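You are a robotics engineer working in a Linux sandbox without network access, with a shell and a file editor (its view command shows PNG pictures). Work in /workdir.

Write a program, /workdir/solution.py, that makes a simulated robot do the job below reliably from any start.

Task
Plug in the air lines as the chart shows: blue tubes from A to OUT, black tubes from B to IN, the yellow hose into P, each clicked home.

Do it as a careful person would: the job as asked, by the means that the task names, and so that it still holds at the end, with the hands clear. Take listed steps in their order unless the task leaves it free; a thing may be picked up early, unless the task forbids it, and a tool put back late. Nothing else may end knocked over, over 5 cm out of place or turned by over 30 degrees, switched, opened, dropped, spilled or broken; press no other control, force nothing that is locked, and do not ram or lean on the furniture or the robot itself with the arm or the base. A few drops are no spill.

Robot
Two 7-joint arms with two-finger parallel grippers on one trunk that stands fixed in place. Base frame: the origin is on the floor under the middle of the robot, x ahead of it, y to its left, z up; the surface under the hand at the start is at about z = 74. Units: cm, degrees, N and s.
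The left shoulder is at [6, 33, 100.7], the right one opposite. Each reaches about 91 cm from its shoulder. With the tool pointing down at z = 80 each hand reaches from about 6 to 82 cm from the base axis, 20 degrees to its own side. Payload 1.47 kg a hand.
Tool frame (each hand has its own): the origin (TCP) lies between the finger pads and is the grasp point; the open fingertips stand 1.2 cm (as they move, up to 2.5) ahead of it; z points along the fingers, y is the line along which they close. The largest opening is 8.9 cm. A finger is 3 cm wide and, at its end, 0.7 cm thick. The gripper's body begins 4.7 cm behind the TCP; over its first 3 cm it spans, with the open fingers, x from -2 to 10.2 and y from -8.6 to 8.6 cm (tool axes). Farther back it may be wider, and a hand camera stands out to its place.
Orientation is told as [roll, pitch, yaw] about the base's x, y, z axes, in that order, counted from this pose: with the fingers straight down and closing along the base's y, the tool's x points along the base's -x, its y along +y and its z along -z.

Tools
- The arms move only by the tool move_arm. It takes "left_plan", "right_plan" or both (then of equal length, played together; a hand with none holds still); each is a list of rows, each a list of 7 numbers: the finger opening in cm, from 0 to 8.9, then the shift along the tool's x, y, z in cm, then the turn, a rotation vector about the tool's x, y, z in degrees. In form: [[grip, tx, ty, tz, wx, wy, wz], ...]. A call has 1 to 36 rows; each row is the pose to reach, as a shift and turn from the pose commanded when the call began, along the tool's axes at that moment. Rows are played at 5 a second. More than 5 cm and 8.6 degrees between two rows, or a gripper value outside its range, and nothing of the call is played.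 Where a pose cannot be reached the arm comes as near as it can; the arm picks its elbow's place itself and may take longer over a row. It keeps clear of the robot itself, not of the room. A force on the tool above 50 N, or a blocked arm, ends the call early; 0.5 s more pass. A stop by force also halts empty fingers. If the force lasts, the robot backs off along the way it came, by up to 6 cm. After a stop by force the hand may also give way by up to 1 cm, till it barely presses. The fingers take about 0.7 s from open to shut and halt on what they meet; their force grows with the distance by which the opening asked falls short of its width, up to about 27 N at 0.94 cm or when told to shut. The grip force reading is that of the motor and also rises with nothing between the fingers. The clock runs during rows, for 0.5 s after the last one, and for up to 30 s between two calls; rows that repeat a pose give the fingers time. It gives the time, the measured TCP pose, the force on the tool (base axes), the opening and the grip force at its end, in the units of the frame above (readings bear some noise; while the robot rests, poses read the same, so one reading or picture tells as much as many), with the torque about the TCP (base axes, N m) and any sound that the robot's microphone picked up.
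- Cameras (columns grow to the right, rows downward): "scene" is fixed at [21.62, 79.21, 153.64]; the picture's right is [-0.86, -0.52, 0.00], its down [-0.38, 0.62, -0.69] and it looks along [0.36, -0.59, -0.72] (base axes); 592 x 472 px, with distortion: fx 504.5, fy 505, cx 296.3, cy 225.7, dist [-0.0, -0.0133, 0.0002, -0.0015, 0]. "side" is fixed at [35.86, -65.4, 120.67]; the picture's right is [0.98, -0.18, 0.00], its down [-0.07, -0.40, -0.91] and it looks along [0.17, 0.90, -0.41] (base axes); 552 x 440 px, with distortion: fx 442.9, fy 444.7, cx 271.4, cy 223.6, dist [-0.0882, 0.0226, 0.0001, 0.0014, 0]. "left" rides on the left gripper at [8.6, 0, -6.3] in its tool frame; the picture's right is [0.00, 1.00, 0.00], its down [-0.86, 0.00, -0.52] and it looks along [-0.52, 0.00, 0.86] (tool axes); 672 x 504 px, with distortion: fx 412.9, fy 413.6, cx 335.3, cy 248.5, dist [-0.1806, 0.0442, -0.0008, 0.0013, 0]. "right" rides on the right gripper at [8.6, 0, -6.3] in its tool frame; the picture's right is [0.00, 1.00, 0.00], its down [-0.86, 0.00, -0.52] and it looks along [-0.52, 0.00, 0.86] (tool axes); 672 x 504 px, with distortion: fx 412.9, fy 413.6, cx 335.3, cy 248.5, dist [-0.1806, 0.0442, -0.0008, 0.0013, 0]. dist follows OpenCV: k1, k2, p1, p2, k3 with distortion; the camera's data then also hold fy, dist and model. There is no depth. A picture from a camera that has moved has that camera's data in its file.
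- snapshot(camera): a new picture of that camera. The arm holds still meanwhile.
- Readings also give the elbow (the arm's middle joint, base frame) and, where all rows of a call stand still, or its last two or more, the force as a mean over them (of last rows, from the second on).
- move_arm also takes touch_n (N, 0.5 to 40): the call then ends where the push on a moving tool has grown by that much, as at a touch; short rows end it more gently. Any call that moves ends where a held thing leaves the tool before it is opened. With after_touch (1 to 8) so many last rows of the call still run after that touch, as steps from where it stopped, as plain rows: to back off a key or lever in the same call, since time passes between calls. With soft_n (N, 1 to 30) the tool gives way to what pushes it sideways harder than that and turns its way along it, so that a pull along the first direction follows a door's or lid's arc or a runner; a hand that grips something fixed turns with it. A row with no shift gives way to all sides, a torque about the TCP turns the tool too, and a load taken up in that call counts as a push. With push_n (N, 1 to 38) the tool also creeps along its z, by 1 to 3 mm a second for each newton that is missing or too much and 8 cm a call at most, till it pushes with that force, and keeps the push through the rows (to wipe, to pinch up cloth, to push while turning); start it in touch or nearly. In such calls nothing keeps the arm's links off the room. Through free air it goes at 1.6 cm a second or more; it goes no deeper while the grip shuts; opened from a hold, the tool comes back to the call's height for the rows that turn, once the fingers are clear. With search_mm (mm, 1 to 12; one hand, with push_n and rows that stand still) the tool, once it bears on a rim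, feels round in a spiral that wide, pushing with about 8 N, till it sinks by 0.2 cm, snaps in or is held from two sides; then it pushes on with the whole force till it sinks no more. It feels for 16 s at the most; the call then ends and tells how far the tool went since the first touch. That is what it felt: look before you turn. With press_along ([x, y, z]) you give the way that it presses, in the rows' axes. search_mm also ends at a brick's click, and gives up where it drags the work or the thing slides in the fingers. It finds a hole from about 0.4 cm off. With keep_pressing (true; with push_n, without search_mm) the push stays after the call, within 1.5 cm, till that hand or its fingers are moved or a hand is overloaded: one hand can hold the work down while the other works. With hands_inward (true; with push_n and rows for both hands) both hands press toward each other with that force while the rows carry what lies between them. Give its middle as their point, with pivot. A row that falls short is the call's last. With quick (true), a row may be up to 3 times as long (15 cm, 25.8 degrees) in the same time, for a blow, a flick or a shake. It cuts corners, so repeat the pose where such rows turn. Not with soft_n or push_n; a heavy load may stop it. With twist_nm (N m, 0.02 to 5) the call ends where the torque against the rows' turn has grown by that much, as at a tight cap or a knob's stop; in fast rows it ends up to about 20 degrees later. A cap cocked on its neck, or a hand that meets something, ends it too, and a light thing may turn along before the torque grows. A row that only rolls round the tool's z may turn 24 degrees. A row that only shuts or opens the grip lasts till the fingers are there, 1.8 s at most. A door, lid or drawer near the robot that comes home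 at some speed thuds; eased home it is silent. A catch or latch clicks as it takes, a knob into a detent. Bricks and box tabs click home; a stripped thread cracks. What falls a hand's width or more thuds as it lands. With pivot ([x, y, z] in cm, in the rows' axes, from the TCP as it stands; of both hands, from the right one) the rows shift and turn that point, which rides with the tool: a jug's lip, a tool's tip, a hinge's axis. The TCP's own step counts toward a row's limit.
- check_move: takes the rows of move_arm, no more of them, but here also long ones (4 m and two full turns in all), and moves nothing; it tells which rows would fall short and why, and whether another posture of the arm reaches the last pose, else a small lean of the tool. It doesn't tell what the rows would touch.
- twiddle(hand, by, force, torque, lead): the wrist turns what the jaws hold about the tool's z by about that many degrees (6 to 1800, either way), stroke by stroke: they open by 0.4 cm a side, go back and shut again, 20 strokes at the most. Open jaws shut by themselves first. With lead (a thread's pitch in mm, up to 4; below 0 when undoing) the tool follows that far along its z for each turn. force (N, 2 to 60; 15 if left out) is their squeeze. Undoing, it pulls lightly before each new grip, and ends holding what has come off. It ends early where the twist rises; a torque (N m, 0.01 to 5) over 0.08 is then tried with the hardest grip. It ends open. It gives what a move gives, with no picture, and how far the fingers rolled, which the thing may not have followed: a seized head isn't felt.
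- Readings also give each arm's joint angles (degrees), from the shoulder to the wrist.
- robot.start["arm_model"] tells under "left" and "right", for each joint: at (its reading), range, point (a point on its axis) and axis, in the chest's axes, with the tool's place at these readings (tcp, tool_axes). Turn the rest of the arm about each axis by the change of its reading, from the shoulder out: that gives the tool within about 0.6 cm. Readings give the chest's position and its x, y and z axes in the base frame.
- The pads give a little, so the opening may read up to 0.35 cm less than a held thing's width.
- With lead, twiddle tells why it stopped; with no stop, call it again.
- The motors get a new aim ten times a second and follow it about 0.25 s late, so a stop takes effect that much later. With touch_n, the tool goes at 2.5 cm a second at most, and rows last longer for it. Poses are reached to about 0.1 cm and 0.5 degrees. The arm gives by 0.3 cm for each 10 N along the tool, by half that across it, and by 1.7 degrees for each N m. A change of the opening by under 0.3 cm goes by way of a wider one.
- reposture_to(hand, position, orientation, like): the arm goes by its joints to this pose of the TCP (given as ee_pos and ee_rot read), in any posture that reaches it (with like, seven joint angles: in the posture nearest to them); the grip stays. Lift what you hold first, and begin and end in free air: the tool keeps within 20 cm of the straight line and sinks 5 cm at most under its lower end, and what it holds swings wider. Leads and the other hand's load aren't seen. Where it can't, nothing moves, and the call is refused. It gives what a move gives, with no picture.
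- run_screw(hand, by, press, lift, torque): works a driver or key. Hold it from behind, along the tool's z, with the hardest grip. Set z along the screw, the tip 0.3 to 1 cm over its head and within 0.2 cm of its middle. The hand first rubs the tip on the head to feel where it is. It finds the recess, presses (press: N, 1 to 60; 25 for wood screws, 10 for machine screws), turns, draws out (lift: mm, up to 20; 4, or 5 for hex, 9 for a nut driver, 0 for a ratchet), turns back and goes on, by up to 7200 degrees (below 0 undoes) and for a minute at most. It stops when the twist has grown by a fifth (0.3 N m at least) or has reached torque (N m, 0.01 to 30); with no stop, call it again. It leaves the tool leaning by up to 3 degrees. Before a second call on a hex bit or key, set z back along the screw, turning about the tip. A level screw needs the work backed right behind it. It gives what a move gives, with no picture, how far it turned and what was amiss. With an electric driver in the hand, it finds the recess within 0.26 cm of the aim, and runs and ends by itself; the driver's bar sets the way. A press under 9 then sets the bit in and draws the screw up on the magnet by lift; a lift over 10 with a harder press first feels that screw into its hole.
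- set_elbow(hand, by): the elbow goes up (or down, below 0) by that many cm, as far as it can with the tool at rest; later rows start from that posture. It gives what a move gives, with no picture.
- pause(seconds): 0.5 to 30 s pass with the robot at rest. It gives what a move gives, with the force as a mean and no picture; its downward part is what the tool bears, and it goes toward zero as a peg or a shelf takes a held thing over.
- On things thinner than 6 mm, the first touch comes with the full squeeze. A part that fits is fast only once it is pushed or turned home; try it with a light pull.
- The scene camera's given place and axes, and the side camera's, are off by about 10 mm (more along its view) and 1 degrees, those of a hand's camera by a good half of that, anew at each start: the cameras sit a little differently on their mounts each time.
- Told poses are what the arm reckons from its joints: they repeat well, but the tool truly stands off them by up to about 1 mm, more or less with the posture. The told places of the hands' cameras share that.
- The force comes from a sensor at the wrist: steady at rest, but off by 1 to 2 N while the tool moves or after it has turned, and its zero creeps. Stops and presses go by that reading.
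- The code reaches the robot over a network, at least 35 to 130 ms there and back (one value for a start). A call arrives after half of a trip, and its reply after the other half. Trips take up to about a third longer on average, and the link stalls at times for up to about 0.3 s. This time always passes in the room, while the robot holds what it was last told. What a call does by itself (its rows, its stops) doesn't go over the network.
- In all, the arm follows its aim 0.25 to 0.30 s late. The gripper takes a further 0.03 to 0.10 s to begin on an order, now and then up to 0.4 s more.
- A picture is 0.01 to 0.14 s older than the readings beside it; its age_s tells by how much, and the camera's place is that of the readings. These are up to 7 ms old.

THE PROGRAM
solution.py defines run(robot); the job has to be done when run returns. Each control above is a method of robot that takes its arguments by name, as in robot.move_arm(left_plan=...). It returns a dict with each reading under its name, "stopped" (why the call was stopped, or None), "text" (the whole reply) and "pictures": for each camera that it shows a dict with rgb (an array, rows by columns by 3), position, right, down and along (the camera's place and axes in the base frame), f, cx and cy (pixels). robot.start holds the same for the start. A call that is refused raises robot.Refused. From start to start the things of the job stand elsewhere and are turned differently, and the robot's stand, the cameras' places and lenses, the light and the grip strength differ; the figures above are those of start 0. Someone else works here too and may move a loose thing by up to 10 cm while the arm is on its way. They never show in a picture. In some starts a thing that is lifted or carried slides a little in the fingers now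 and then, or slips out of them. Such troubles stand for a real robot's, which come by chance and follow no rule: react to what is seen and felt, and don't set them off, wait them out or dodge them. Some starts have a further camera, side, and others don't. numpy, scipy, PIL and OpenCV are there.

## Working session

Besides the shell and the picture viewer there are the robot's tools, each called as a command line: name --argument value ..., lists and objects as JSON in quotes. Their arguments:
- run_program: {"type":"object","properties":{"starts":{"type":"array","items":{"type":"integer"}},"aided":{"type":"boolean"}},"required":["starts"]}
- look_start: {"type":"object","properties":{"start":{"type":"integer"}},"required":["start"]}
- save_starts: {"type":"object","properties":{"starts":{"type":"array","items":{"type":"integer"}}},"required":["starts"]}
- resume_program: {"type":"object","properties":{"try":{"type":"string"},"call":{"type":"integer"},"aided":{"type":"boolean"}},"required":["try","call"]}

Start 0 reads:
time_s: 0.0
left_ee_pos: [37.52, 27.17, 114.07]
left_ee_rot: [0.0, -0.1, 0.0]
left_force: [0.0, 0.0, 0.0]
left_ft_torque: [0.0, 0.0, 0.0]
left_gripper_width: 8.89
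left_finger_force: 0.1
left_joint angles: [85.0, -48.3, -40.8, 112.5, -30.6, 105.4, -133.8]
left_elbow: [7.81, 52.49, 123.2]
right_ee_pos: [38.44, -7.43, 110.3]
right_ee_rot: [0.0, 0.0, -0.1]
right_force: [0.0, 0.0, 0.0]
right_ft_torque: [0.0, 0.0, 0.0]
right_gripper_width: 8.89
right_finger_force: 0.0
right_joint angles: [40.5, -12.2, -1.9, 107.6, -0.4, 84.7, -141.3]
right_elbow: [5.31, -33.8, 130.41]
chest position: [0.0, -0.0, 100.71]
chest axes: [[1.0, -0.0004, 0.0], [0.0004, 1.0, 0.0], [0.0, 0.0, 1.0]]
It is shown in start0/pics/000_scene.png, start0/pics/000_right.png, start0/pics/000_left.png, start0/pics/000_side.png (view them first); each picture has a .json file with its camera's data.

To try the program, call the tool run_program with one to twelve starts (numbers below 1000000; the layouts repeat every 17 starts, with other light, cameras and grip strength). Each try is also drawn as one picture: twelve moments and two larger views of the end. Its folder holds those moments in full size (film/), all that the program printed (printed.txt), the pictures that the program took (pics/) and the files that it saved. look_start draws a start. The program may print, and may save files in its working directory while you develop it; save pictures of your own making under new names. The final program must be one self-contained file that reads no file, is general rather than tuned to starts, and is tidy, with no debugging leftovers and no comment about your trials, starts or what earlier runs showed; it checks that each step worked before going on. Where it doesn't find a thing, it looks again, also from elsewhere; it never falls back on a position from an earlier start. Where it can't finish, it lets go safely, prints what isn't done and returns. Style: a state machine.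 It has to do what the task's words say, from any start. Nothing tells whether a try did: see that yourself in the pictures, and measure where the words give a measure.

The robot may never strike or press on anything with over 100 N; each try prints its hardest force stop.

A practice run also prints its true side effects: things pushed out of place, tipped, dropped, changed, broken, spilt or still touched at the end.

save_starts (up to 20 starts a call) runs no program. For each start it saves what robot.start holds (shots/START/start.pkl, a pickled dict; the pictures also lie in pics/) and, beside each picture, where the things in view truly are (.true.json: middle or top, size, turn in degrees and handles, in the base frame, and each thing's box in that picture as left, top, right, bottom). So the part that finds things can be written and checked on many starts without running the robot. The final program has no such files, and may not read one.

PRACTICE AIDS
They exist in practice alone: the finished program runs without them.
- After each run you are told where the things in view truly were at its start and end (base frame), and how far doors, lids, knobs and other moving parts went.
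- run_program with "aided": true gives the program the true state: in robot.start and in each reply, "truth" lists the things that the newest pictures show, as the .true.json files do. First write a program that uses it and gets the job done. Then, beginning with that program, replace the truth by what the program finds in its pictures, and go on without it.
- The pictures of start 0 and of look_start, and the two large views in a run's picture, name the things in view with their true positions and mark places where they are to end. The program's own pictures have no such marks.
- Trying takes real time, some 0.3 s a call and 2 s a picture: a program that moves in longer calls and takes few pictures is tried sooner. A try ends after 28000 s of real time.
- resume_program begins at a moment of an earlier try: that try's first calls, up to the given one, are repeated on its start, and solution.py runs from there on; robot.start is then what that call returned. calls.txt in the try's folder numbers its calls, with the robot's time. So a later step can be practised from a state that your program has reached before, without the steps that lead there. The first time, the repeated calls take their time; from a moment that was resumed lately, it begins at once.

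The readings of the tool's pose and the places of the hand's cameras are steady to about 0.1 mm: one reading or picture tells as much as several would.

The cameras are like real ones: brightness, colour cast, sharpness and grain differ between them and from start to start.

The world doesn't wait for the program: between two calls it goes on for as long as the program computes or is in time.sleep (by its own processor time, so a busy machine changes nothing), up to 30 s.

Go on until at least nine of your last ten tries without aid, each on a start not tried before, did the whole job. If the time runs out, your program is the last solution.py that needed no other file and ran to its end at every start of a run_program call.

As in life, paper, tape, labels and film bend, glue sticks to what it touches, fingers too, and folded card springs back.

```bash
cd /workdir; ls -laR . | head -60; cat start0/pics/*.json; nproc; free -g; python3 -c "import cv2, numpy, scipy; print(cv2.__version__, numpy.__version__, scipy.__version__)"
```

```text
.:
total 16
drwxr-xr-x  4 agent agent 4096 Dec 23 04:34 .
drwxr-xr-x 22 root  root  4096 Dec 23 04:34 ..
drwxr-xr-x  2 agent agent 4096 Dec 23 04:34 pics
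drwxr-xr-x  3 agent agent 4096 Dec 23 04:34 start0

./pics:
total 8
drwxr-xr-x 2 agent agent 4096 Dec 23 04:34 .
drwxr-xr-x 4 agent agent 4096 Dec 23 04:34 ..

./start0:
total 12
drwxr-xr-x 3 agent agent 4096 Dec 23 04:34 .
drwxr-xr-x 4 agent agent 4096 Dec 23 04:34 ..
drwxr-xr-x 2 agent agent 4096 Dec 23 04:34 pics

./start0/pics:
total 1616
drwxr-xr-x 2 agent agent   4096 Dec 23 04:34 .
drwxr-xr-x 3 agent agent   4096 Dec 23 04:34 ..
-rw-r--r-- 1 agent agent    272 Jan  1  1970 000_left.json
-rw-r--r-- 1 agent agent 384401 Jan  1  1970 000_left.png
-rw-r--r-- 1 agent agent    273 Jan  1  1970 000_right.json
-rw-r--r-- 1 agent agent 390093 Jan  1  1970 000_right.png
-rw-r--r-- 1 agent agent    273 Jan  1  1970 000_scene.json
-rw-r--r-- 1 agent agent 450138 Jan  1  1970 000_scene.png
-rw-r--r-- 1 agent agent    272 Jan  1  1970 000_side.json
-rw-r--r-- 1 agent agent 401128 Jan  1  1970 000_side.png
{"position": [28.89, 27.09, 120.38], "right": [-0.0018, 1.0, 0.0004], "down": [0.8539, 0.0012, 0.5205], "along": [0.5205, 0.0013, -0.8539], "f": 412.9, "cx": 335.3, "cy": 248.5, "fy": 413.6, "dist": [-0.1806, 0.0442, -0.0008, 0.0013, 0], "model": "radial", "age_s": 0.014}{"position": [29.79, -7.37, 116.67], "right": [-0.0001, 1.0, 0.0003], "down": [0.8552, -0.0001, 0.5182], "along": [0.5182, 0.0003, -0.8552], "f": 412.9, "cx": 335.3, "cy": 248.5, "fy": 413.6, "dist": [-0.1806, 0.0442, -0.0008, 0.0013, 0], "model": "radial", "age_s": 0.048}{"position": [21.62, 79.21, 153.64], "right": [-0.8555, -0.5177, 0.0], "down": [-0.375, 0.6198, -0.6894], "along": [0.3569, -0.5898, -0.7244], "f": 504.5, "cx": 296.3, "cy": 225.7, "fy": 505.0, "dist": [-0.0, -0.0133, 0.0002, -0.0015, 0], "model": "radial", "age_s": 0.091}{"position": [35.86, -65.4, 120.67], "right": [0.9834, -0.1813, 0.0], "down":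 [-0.0736, -0.399, -0.914], "along": [0.1657, 0.8989, -0.4057], "f": 442.9, "cx": 271.4, "cy": 223.6, "fy": 444.7, "dist": [-0.0882, 0.0226, 0.0001, 0.0014, 0], "model": "radial", "age_s": 0.083}2
               total        used        free      shared  buff/cache   available
Mem:               3           0           3           0           0           3
Swap:              0           0           0
4.12.0 2.3.5 1.16.1
```

View /workdir/start0/pics/000_scene.png

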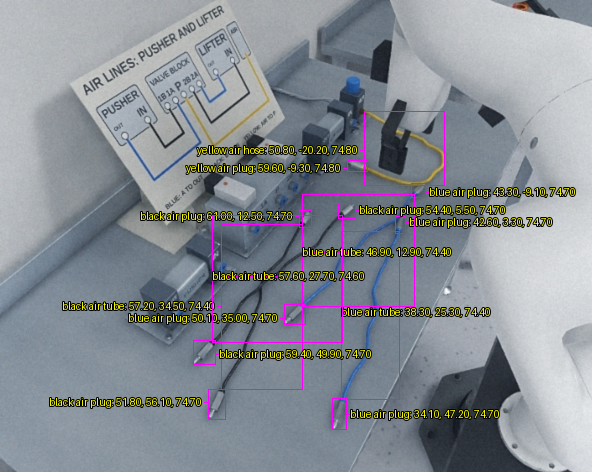

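View /workdir/start0/pics/000_right.png

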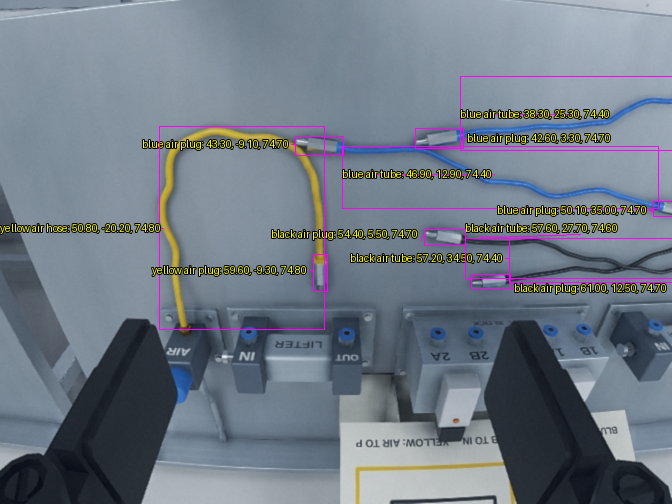

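View /workdir/start0/pics/000_left.png

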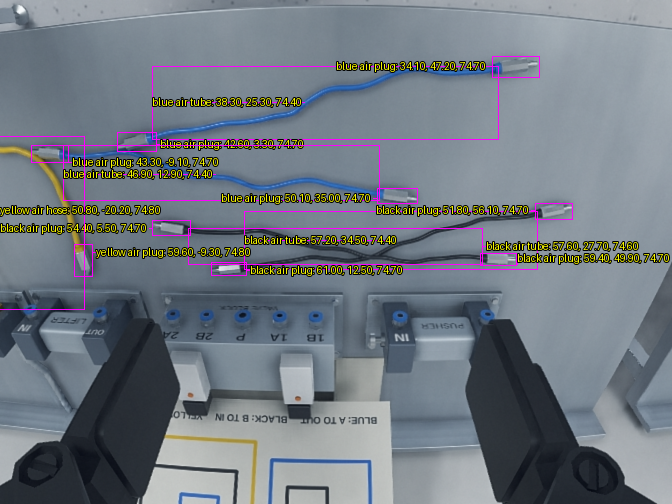

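View /workdir/start0/pics/000_side.png

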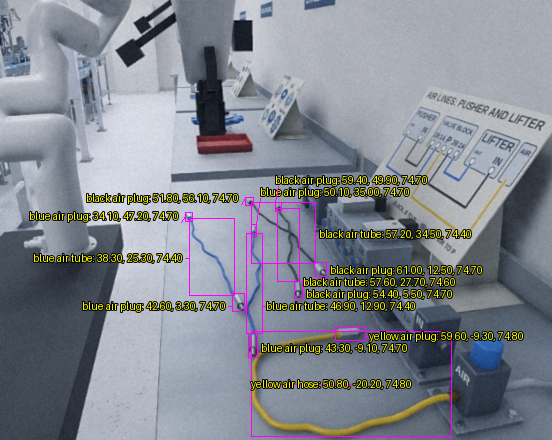

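save_starts --starts '[0,1,2,3,4,5,6,7,8,9,10,11,12,13,14,15,16]'

```text
shots/0: start.pkl, pics/000_scene.true.json, pics/000_right.true.json, pics/000_left.true.json, pics/000_side.true.json
shots/1: start.pkl, pics/000_scene.true.json, pics/000_right.true.json, pics/000_left.true.json, pics/000_side.true.json
shots/2: start.pkl, pics/000_scene.true.json, pics/000_right.true.json, pics/000_left.true.json, pics/000_side.true.json
shots/3: start.pkl, pics/000_scene.true.json, pics/000_right.true.json, pics/000_left.true.json, pics/000_side.true.json
shots/4: start.pkl, pics/000_scene.true.json, pics/000_right.true.json, pics/000_left.true.json, pics/000_side.true.json
shots/5: start.pkl, pics/000_scene.true.json, pics/000_right.true.json, pics/000_left.true.json, pics/000_side.true.json
shots/6: start.pkl, pics/000_scene.true.json, pics/000_right.true.json, pics/000_left.true.json, pics/000_side.true.json
shots/7: start.pkl, pics/000_scene.true.json, pics/000_right.true.json, pics/000_left.true.json, pics/000_side.true.json
shots/8: start.pkl, pics/000_scene.true.json, pics/000_right.true.json, pics/000_left.true.json, pics/000_side.true.json
shots/9: start.pkl, pics/000_scene.true.json, pics/000_right.true.json, pics/000_left.true.json, pics/000_side.true.json
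shots/10: start.pkl, pics/000_scene.true.json, pics/000_right.true.json, pics/000_left.true.json, pics/000_side.true.json
shots/11: start.pkl, pics/000_scene.true.json, pics/000_right.true.json, pics/000_left.true.json, pics/000_side.true.json
shots/12: start.pkl, pics/000_scene.true.json, pics/000_right.true.json, pics/000_left.true.json, pics/000_side.true.json
shots/13: start.pkl, pics/000_scene.true.json, pics/000_right.true.json, pics/000_left.true.json, pics/000_side.true.json
shots/14: start.pkl, pics/000_scene.true.json, pics/000_right.true.json, pics/000_left.true.json, pics/000_side.true.json
shots/15: start.pkl, pics/000_scene.true.json, pics/000_right.true.json, pics/000_left.true.json, pics/000_side.true.json
shots/16: start.pkl, pics/000_scene.true.json, pics/000_right.true.json, pics/000_left.true.json, pics/000_side.true.json
```

```bash
cd /workdir; ls shots/0 shots/0/pics; cat shots/0/pics/000_left.true.json; echo; python3 -c "
import pickle
d=pickle.load(open('shots/0/start.pkl','rb'))
for k,v in d.items():
    if k=='pictures':
        for c,p in v.items():
            print(c,{a:(b if a!='rgb' else b.shape) for a,b in p.items()})
    else: print(k,':',v)
"
```

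```text
shots/0:
pics
start.pkl

shots/0/pics:
000_left.json
000_left.png
000_left.true.json
000_right.json
000_right.png
000_right.true.json
000_scene.json
000_scene.png
000_scene.true.json
000_side.json
000_side.png
000_side.true.json
{"time_s": 0.0, "things": [{"name": "blue air tube", "centre": [38.3, 25.3, 74.4], "corners": [[42.1, 5.7, 74.7], [42.1, 5.7, 74.7], [34.6, 44.9, 74.7], [34.6, 44.9, 74.7]], "top_z": 74.7, "box": [152, 66, 498, 139]}, {"name": "blue air plug", "centre": [42.6, 3.3, 74.7], "size": [1.5, 1.5, 4.9], "yaw": -169.0, "tilt": 90, "foot_top_z": [73.7, 75.7], "box": [117, 132, 156, 151]}, {"name": "blue air plug", "centre": [34.1, 47.2, 74.7], "size": [1.5, 1.5, 4.9], "yaw": 11.0, "tilt": 90, "foot_top_z": [73.7, 75.7], "box": [492, 56, 539, 77]}, {"name": "black air tube", "centre": [57.2, 34.5, 74.4], "corners": [[60.8, 14.8, 74.7], [60.8, 14.8, 74.7], [52.4, 53.8, 74.7], [52.4, 53.8, 74.7]], "top_z": 74.7, "box": [244, 211, 537, 269]}, {"name": "black air plug", "centre": [61.0, 12.5, 74.7], "size": [1.5, 1.5, 4.9], "yaw": -174.0, "tilt": 90, "foot_top_z": [73.7, 75.7], "box": [211, 262, 246, 275]}, {"name": "black air plug", "centre": [51.8, 56.1, 74.7], "size": [1.5, 1.5, 4.9], "yaw": 14.0, "tilt": 90, "foot_top_z": [73.7, 75.7], "box": [535, 203, 572, 219]}, {"name": "blue air tube", "centre": [46.9, 12.9, 74.4], "corners": [[43.7, -6.8, 74.7], [49.8, 32.7, 74.7], [49.8, 32.7, 74.7], [43.7, -6.8, 74.7]], "top_z": 74.7, "box": [63, 145, 379, 200]}, {"name": "blue air plug", "centre": [43.3, -9.1, 74.7], "size": [1.5, 1.5, 4.9], "yaw": 171.0, "tilt": 90, "foot_top_z": [73.7, 75.7], "box": [31, 145, 68, 162]}, {"name": "blue air plug", "centre": [50.1, 35.0, 74.7], "size": [1.5, 1.5, 4.9], "yaw": -9.0, "tilt": 90, "foot_top_z": [73.7, 75.7], "box":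 [377, 188, 417, 203]}, {"name": "black air tube", "centre": [57.6, 27.7, 74.6], "corners": [[54.8, 7.9, 74.7], [59.3, 47.6, 74.7], [59.3, 47.6, 74.7], [54.8, 7.9, 74.7]], "top_z": 74.9, "box": [188, 228, 482, 264]}, {"name": "black air plug", "centre": [54.4, 5.5, 74.7], "size": [1.5, 1.5, 4.9], "yaw": 169.0, "tilt": 90, "foot_top_z": [73.7, 75.7], "box": [152, 220, 190, 235]}, {"name": "black air plug", "centre": [59.4, 49.9, 74.7], "size": [1.5, 1.5, 4.9], "yaw": -3.0, "tilt": 90, "foot_top_z": [73.7, 75.7], "box": [480, 253, 516, 265]}, {"name": "yellow air hose", "centre": [50.8, -20.2, 74.8], "corners": [[44.1, -25.4, 74.4], [66.8, -27.5, 77.0], [57.3, -9.3, 74.8], [44.0, -11.5, 74.4]], "top_z": 77.1, "box": [-20, 136, 84, 309]}, {"name": "yellow air plug", "centre": [59.6, -9.3, 74.8], "size": [1.8, 1.8, 4.9], "yaw": -90.0, "tilt": 90, "foot_top_z": [73.7, 76.0], "box": [74, 244, 92, 276]}]}
stopped : None
text : time_s: 0.0
left_ee_pos: [37.52, 27.17, 114.07]
left_ee_rot: [0.0, -0.1, 0.0]
left_force: [0.0, 0.0, 0.0]
left_ft_torque: [0.0, 0.0, 0.0]
left_gripper_width: 8.89
left_finger_force: 0.1
left_joint angles: [85.0, -48.3, -40.8, 112.5, -30.6, 105.4, -133.8]
left_elbow: [7.81, 52.49, 123.2]
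right_ee_pos: [38.44, -7.43, 110.3]
right_ee_rot: [0.0, 0.0, -0.1]
right_force: [0.0, 0.0, 0.0]
right_ft_torque: [0.0, 0.0, 0.0]
right_gripper_width: 8.89
right_finger_force: 0.0
right_joint angles: [40.5, -12.2, -1.9, 107.6, -0.4, 84.7, -141.3]
right_elbow: [5.31, -33.8, 130.41]
chest position: [0.0, -0.0, 100.71]
chest axes: [[1.0, -0.0004, 0.0], [0.0004, 1.0, 0.0], [0.0, 0.0, 1.0]]
time_s : 0.0
left_ee_pos : [37.52, 27.17, 114.07]
left_ee_rot : [0.0, -0.1, 0.0]
left_force : [0.0, 0.0, 0.0]
left_ft_torque : [0.0, 0.0, 0.0]
left_gripper_width : 8.89
left_finger_force : 0.1
left_joint angles : [85.0, -48.3, -40.8, 112.5, -30.6, 105.4, -133.8]
left_elbow : [7.81, 52.49, 123.2]
right_ee_pos : [38.44, -7.43, 110.3]
right_ee_rot : [0.0, 0.0, -0.1]
right_force : [0.0, 0.0, 0.0]
right_ft_torque : [0.0, 0.0, 0.0]
right_gripper_width : 8.89
right_finger_force : 0.0
right_joint angles : [40.5, -12.2, -1.9, 107.6, -0.4, 84.7, -141.3]
right_elbow : [5.31, -33.8, 130.41]
chest position : [0.0, -0.0, 100.71]
chest axes : [[1.0, -0.0004, 0.0], [0.0004, 1.0, 0.0], [0.0, 0.0, 1.0]]
scene {'position': array([ 21.62,  79.21, 153.64]), 'right': array([-0.8555, -0.5177,  0.    ]), 'down': array([-0.375 ,  0.6198, -0.6894]), 'along': array([ 0.3569, -0.5898, -0.7244]), 'f': 504.5, 'cx': 296.3, 'cy': 225.7, 'fy': 505.0, 'dist': array([-0.    , -0.0133,  0.0002, -0.0015,  0.    ]), 'model': 'radial', 'age_s': 0.091, 'rgb': (472, 592, 3)}
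right {'position': array([ 29.79,  -7.37, 116.67]), 'right': array([-1.e-04,  1.e+00,  3.e-04]), 'down': array([ 8.552e-01, -1.000e-04,  5.182e-01]), 'along': array([ 5.182e-01,  3.000e-04, -8.552e-01]), 'f': 412.9, 'cx': 335.3, 'cy': 248.5, 'fy': 413.6, 'dist': array([-0.1806,  0.0442, -0.0008,  0.0013,  0.    ]), 'model': 'radial', 'age_s': 0.048, 'rgb': (504, 672, 3)}
left {'position': array([ 28.89,  27.09, 120.38]), 'right': array([-1.8e-03,  1.0e+00,  4.0e-04]), 'down': array([0.8539, 0.0012, 0.5205]), 'along': array([ 0.5205,  0.0013, -0.8539]), 'f': 412.9, 'cx': 335.3, 'cy': 248.5, 'fy': 413.6, 'dist': array([-0.1806,  0.0442, -0.0008,  0.0013,  0.    ]), 'model': 'radial', 'age_s': 0.014, 'rgb': (504, 672, 3)}
side {'position': array([ 35.86, -65.4 , 120.67]), 'right': array([ 0.9834, -0.1813,  0.    ]), 'down': array([-0.0736, -0.399 , -0.914 ]), 'along': array([ 0.1657,  0.8989, -0.4057]), 'f': 442.9, 'cx': 271.4, 'cy': 223.6, 'fy': 444.7, 'dist': array([-0.0882,  0.0226,  0.0001,  0.0014,  0.    ]), 'model': 'radial', 'age_s': 0.083, 'rgb': (440, 552, 3)}
arm_model : {'left': {'at': [84.99, -48.31, -40.83, 112.53, -30.56, 105.41, -133.78], 'range': [[-175.0, 175.0], [-116.0, 118.0], [-175.0, 175.0], [-3.0, 181.0], [-175.0, 175.0], [-95.0, 178.0], [-175.0, 175.0]], 'point': [[6.0, 33.0, 0.0], [6.0, 33.0, 0.0], [4.09, 54.8, 19.49], [7.74, 52.46, 22.45], [32.19, 32.65, 38.04], [32.19, 32.65, 38.04], [37.48, 27.18, 28.35]], 'axis': [[0.0, 0.0, -1.0], [0.9962, 0.0874, 0.0], [0.0652, -0.7439, -0.6651], [0.7158, 0.4993, -0.4882], [-0.6672, 0.6954, -0.2671], [0.7212, 0.6928, 0.0021], [-0.0025, -0.0004, 1.0]], 'slides': [False, False, False, False, False, False, False], 'tcp': [37.51, 27.18, 13.37], 'tool_axes': [[-1.0, -0.0013, -0.0025], [-0.0013, 1.0, 0.0004], [0.0025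, 0.0004, -1.0]]}, 'right': {'at': [40.45, -12.23, -1.9, 107.56, -0.4, 84.67, -141.33], 'range': [[-175.0, 175.0], [-116.0, 118.0], [-175.0, 175.0], [-3.0, 181.0], [-175.0, 175.0], [-95.0, 178.0], [-175.0, 175.0]], 'point': [[6.0, -33.0, 0.0], [6.0, -33.0, 0.0], [1.28, -37.03, 28.64], [5.29, -33.83, 29.75], [32.53, -12.14, 34.28], [32.53, -12.14, 34.28], [38.47, -7.39, 24.58]], 'axis': [[0.0, 0.0, 1.0], [-0.6488, 0.761, 0.0], [-0.1612, -0.1374, 0.9773], [-0.6237, 0.7816, 0.007], [0.7778, 0.6216, -0.093], [-0.6243, 0.7812, 0.0], [-0.0001, 0.0, -1.0]], 'slides': [False, False, False, False, False, False, False], 'tcp': [38.47, -7.39, 9.6], 'tool_axes': [[-1.0, 0.0007, 0.0001], [0.0007, 1.0, 0.0], [-0.0001, 0.0, -1.0]]}}
```

```bash
cd /workdir; mkdir -p view; cat > mont.py <<'E'
import sys, cv2, numpy as np
def mont(files, cols, scale=1.0, out='view/m.png', rot=False, labels=None):
    ims=[]
    for i,f in enumerate(files):
        im=cv2.imread(f) if isinstance(f,str) else f
        if rot: im=im[::-1,::-1].copy()
        im=cv2.resize(im,None,fx=scale,fy=scale,interpolation=cv2.INTER_AREA if scale<1 else cv2.INTER_CUBIC)
        cv2.putText(im,str(labels[i] if labels else i),(5,20),0,0.6,(0,0,255),2)
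        ims.append(im)
    h=max(i.shape[0] for i in ims); w=max(i.shape[1] for i in ims)
    rows=(len(ims)+cols-1)//cols
    M=np.zeros((rows*h,cols*w,3),np.uint8)
    for k,im in enumerate(ims):
        M[k//cols*h:k//cols*h+im.shape[0],k%cols*w:k%cols*w+im.shape[1]]=im
    cv2.imwrite(out,M)
E
python3 -c "
from mont import *
mont([f'shots/{i}/pics/000_scene.png' for i in range(9)],3,1,'view/a.png')
mont([f'shots/{i}/pics/000_scene.png' for i in range(9,17)],3,1,'view/b.png',labels=range(9,17))
mont([f'shots/{i}/pics/000_{c}.png' for i in range(6) for c in ('left','right')],4,0.75,'view/c.png',rot=True,labels=[i//2 for i in range(12)])
"
```

```text
(no output)
```

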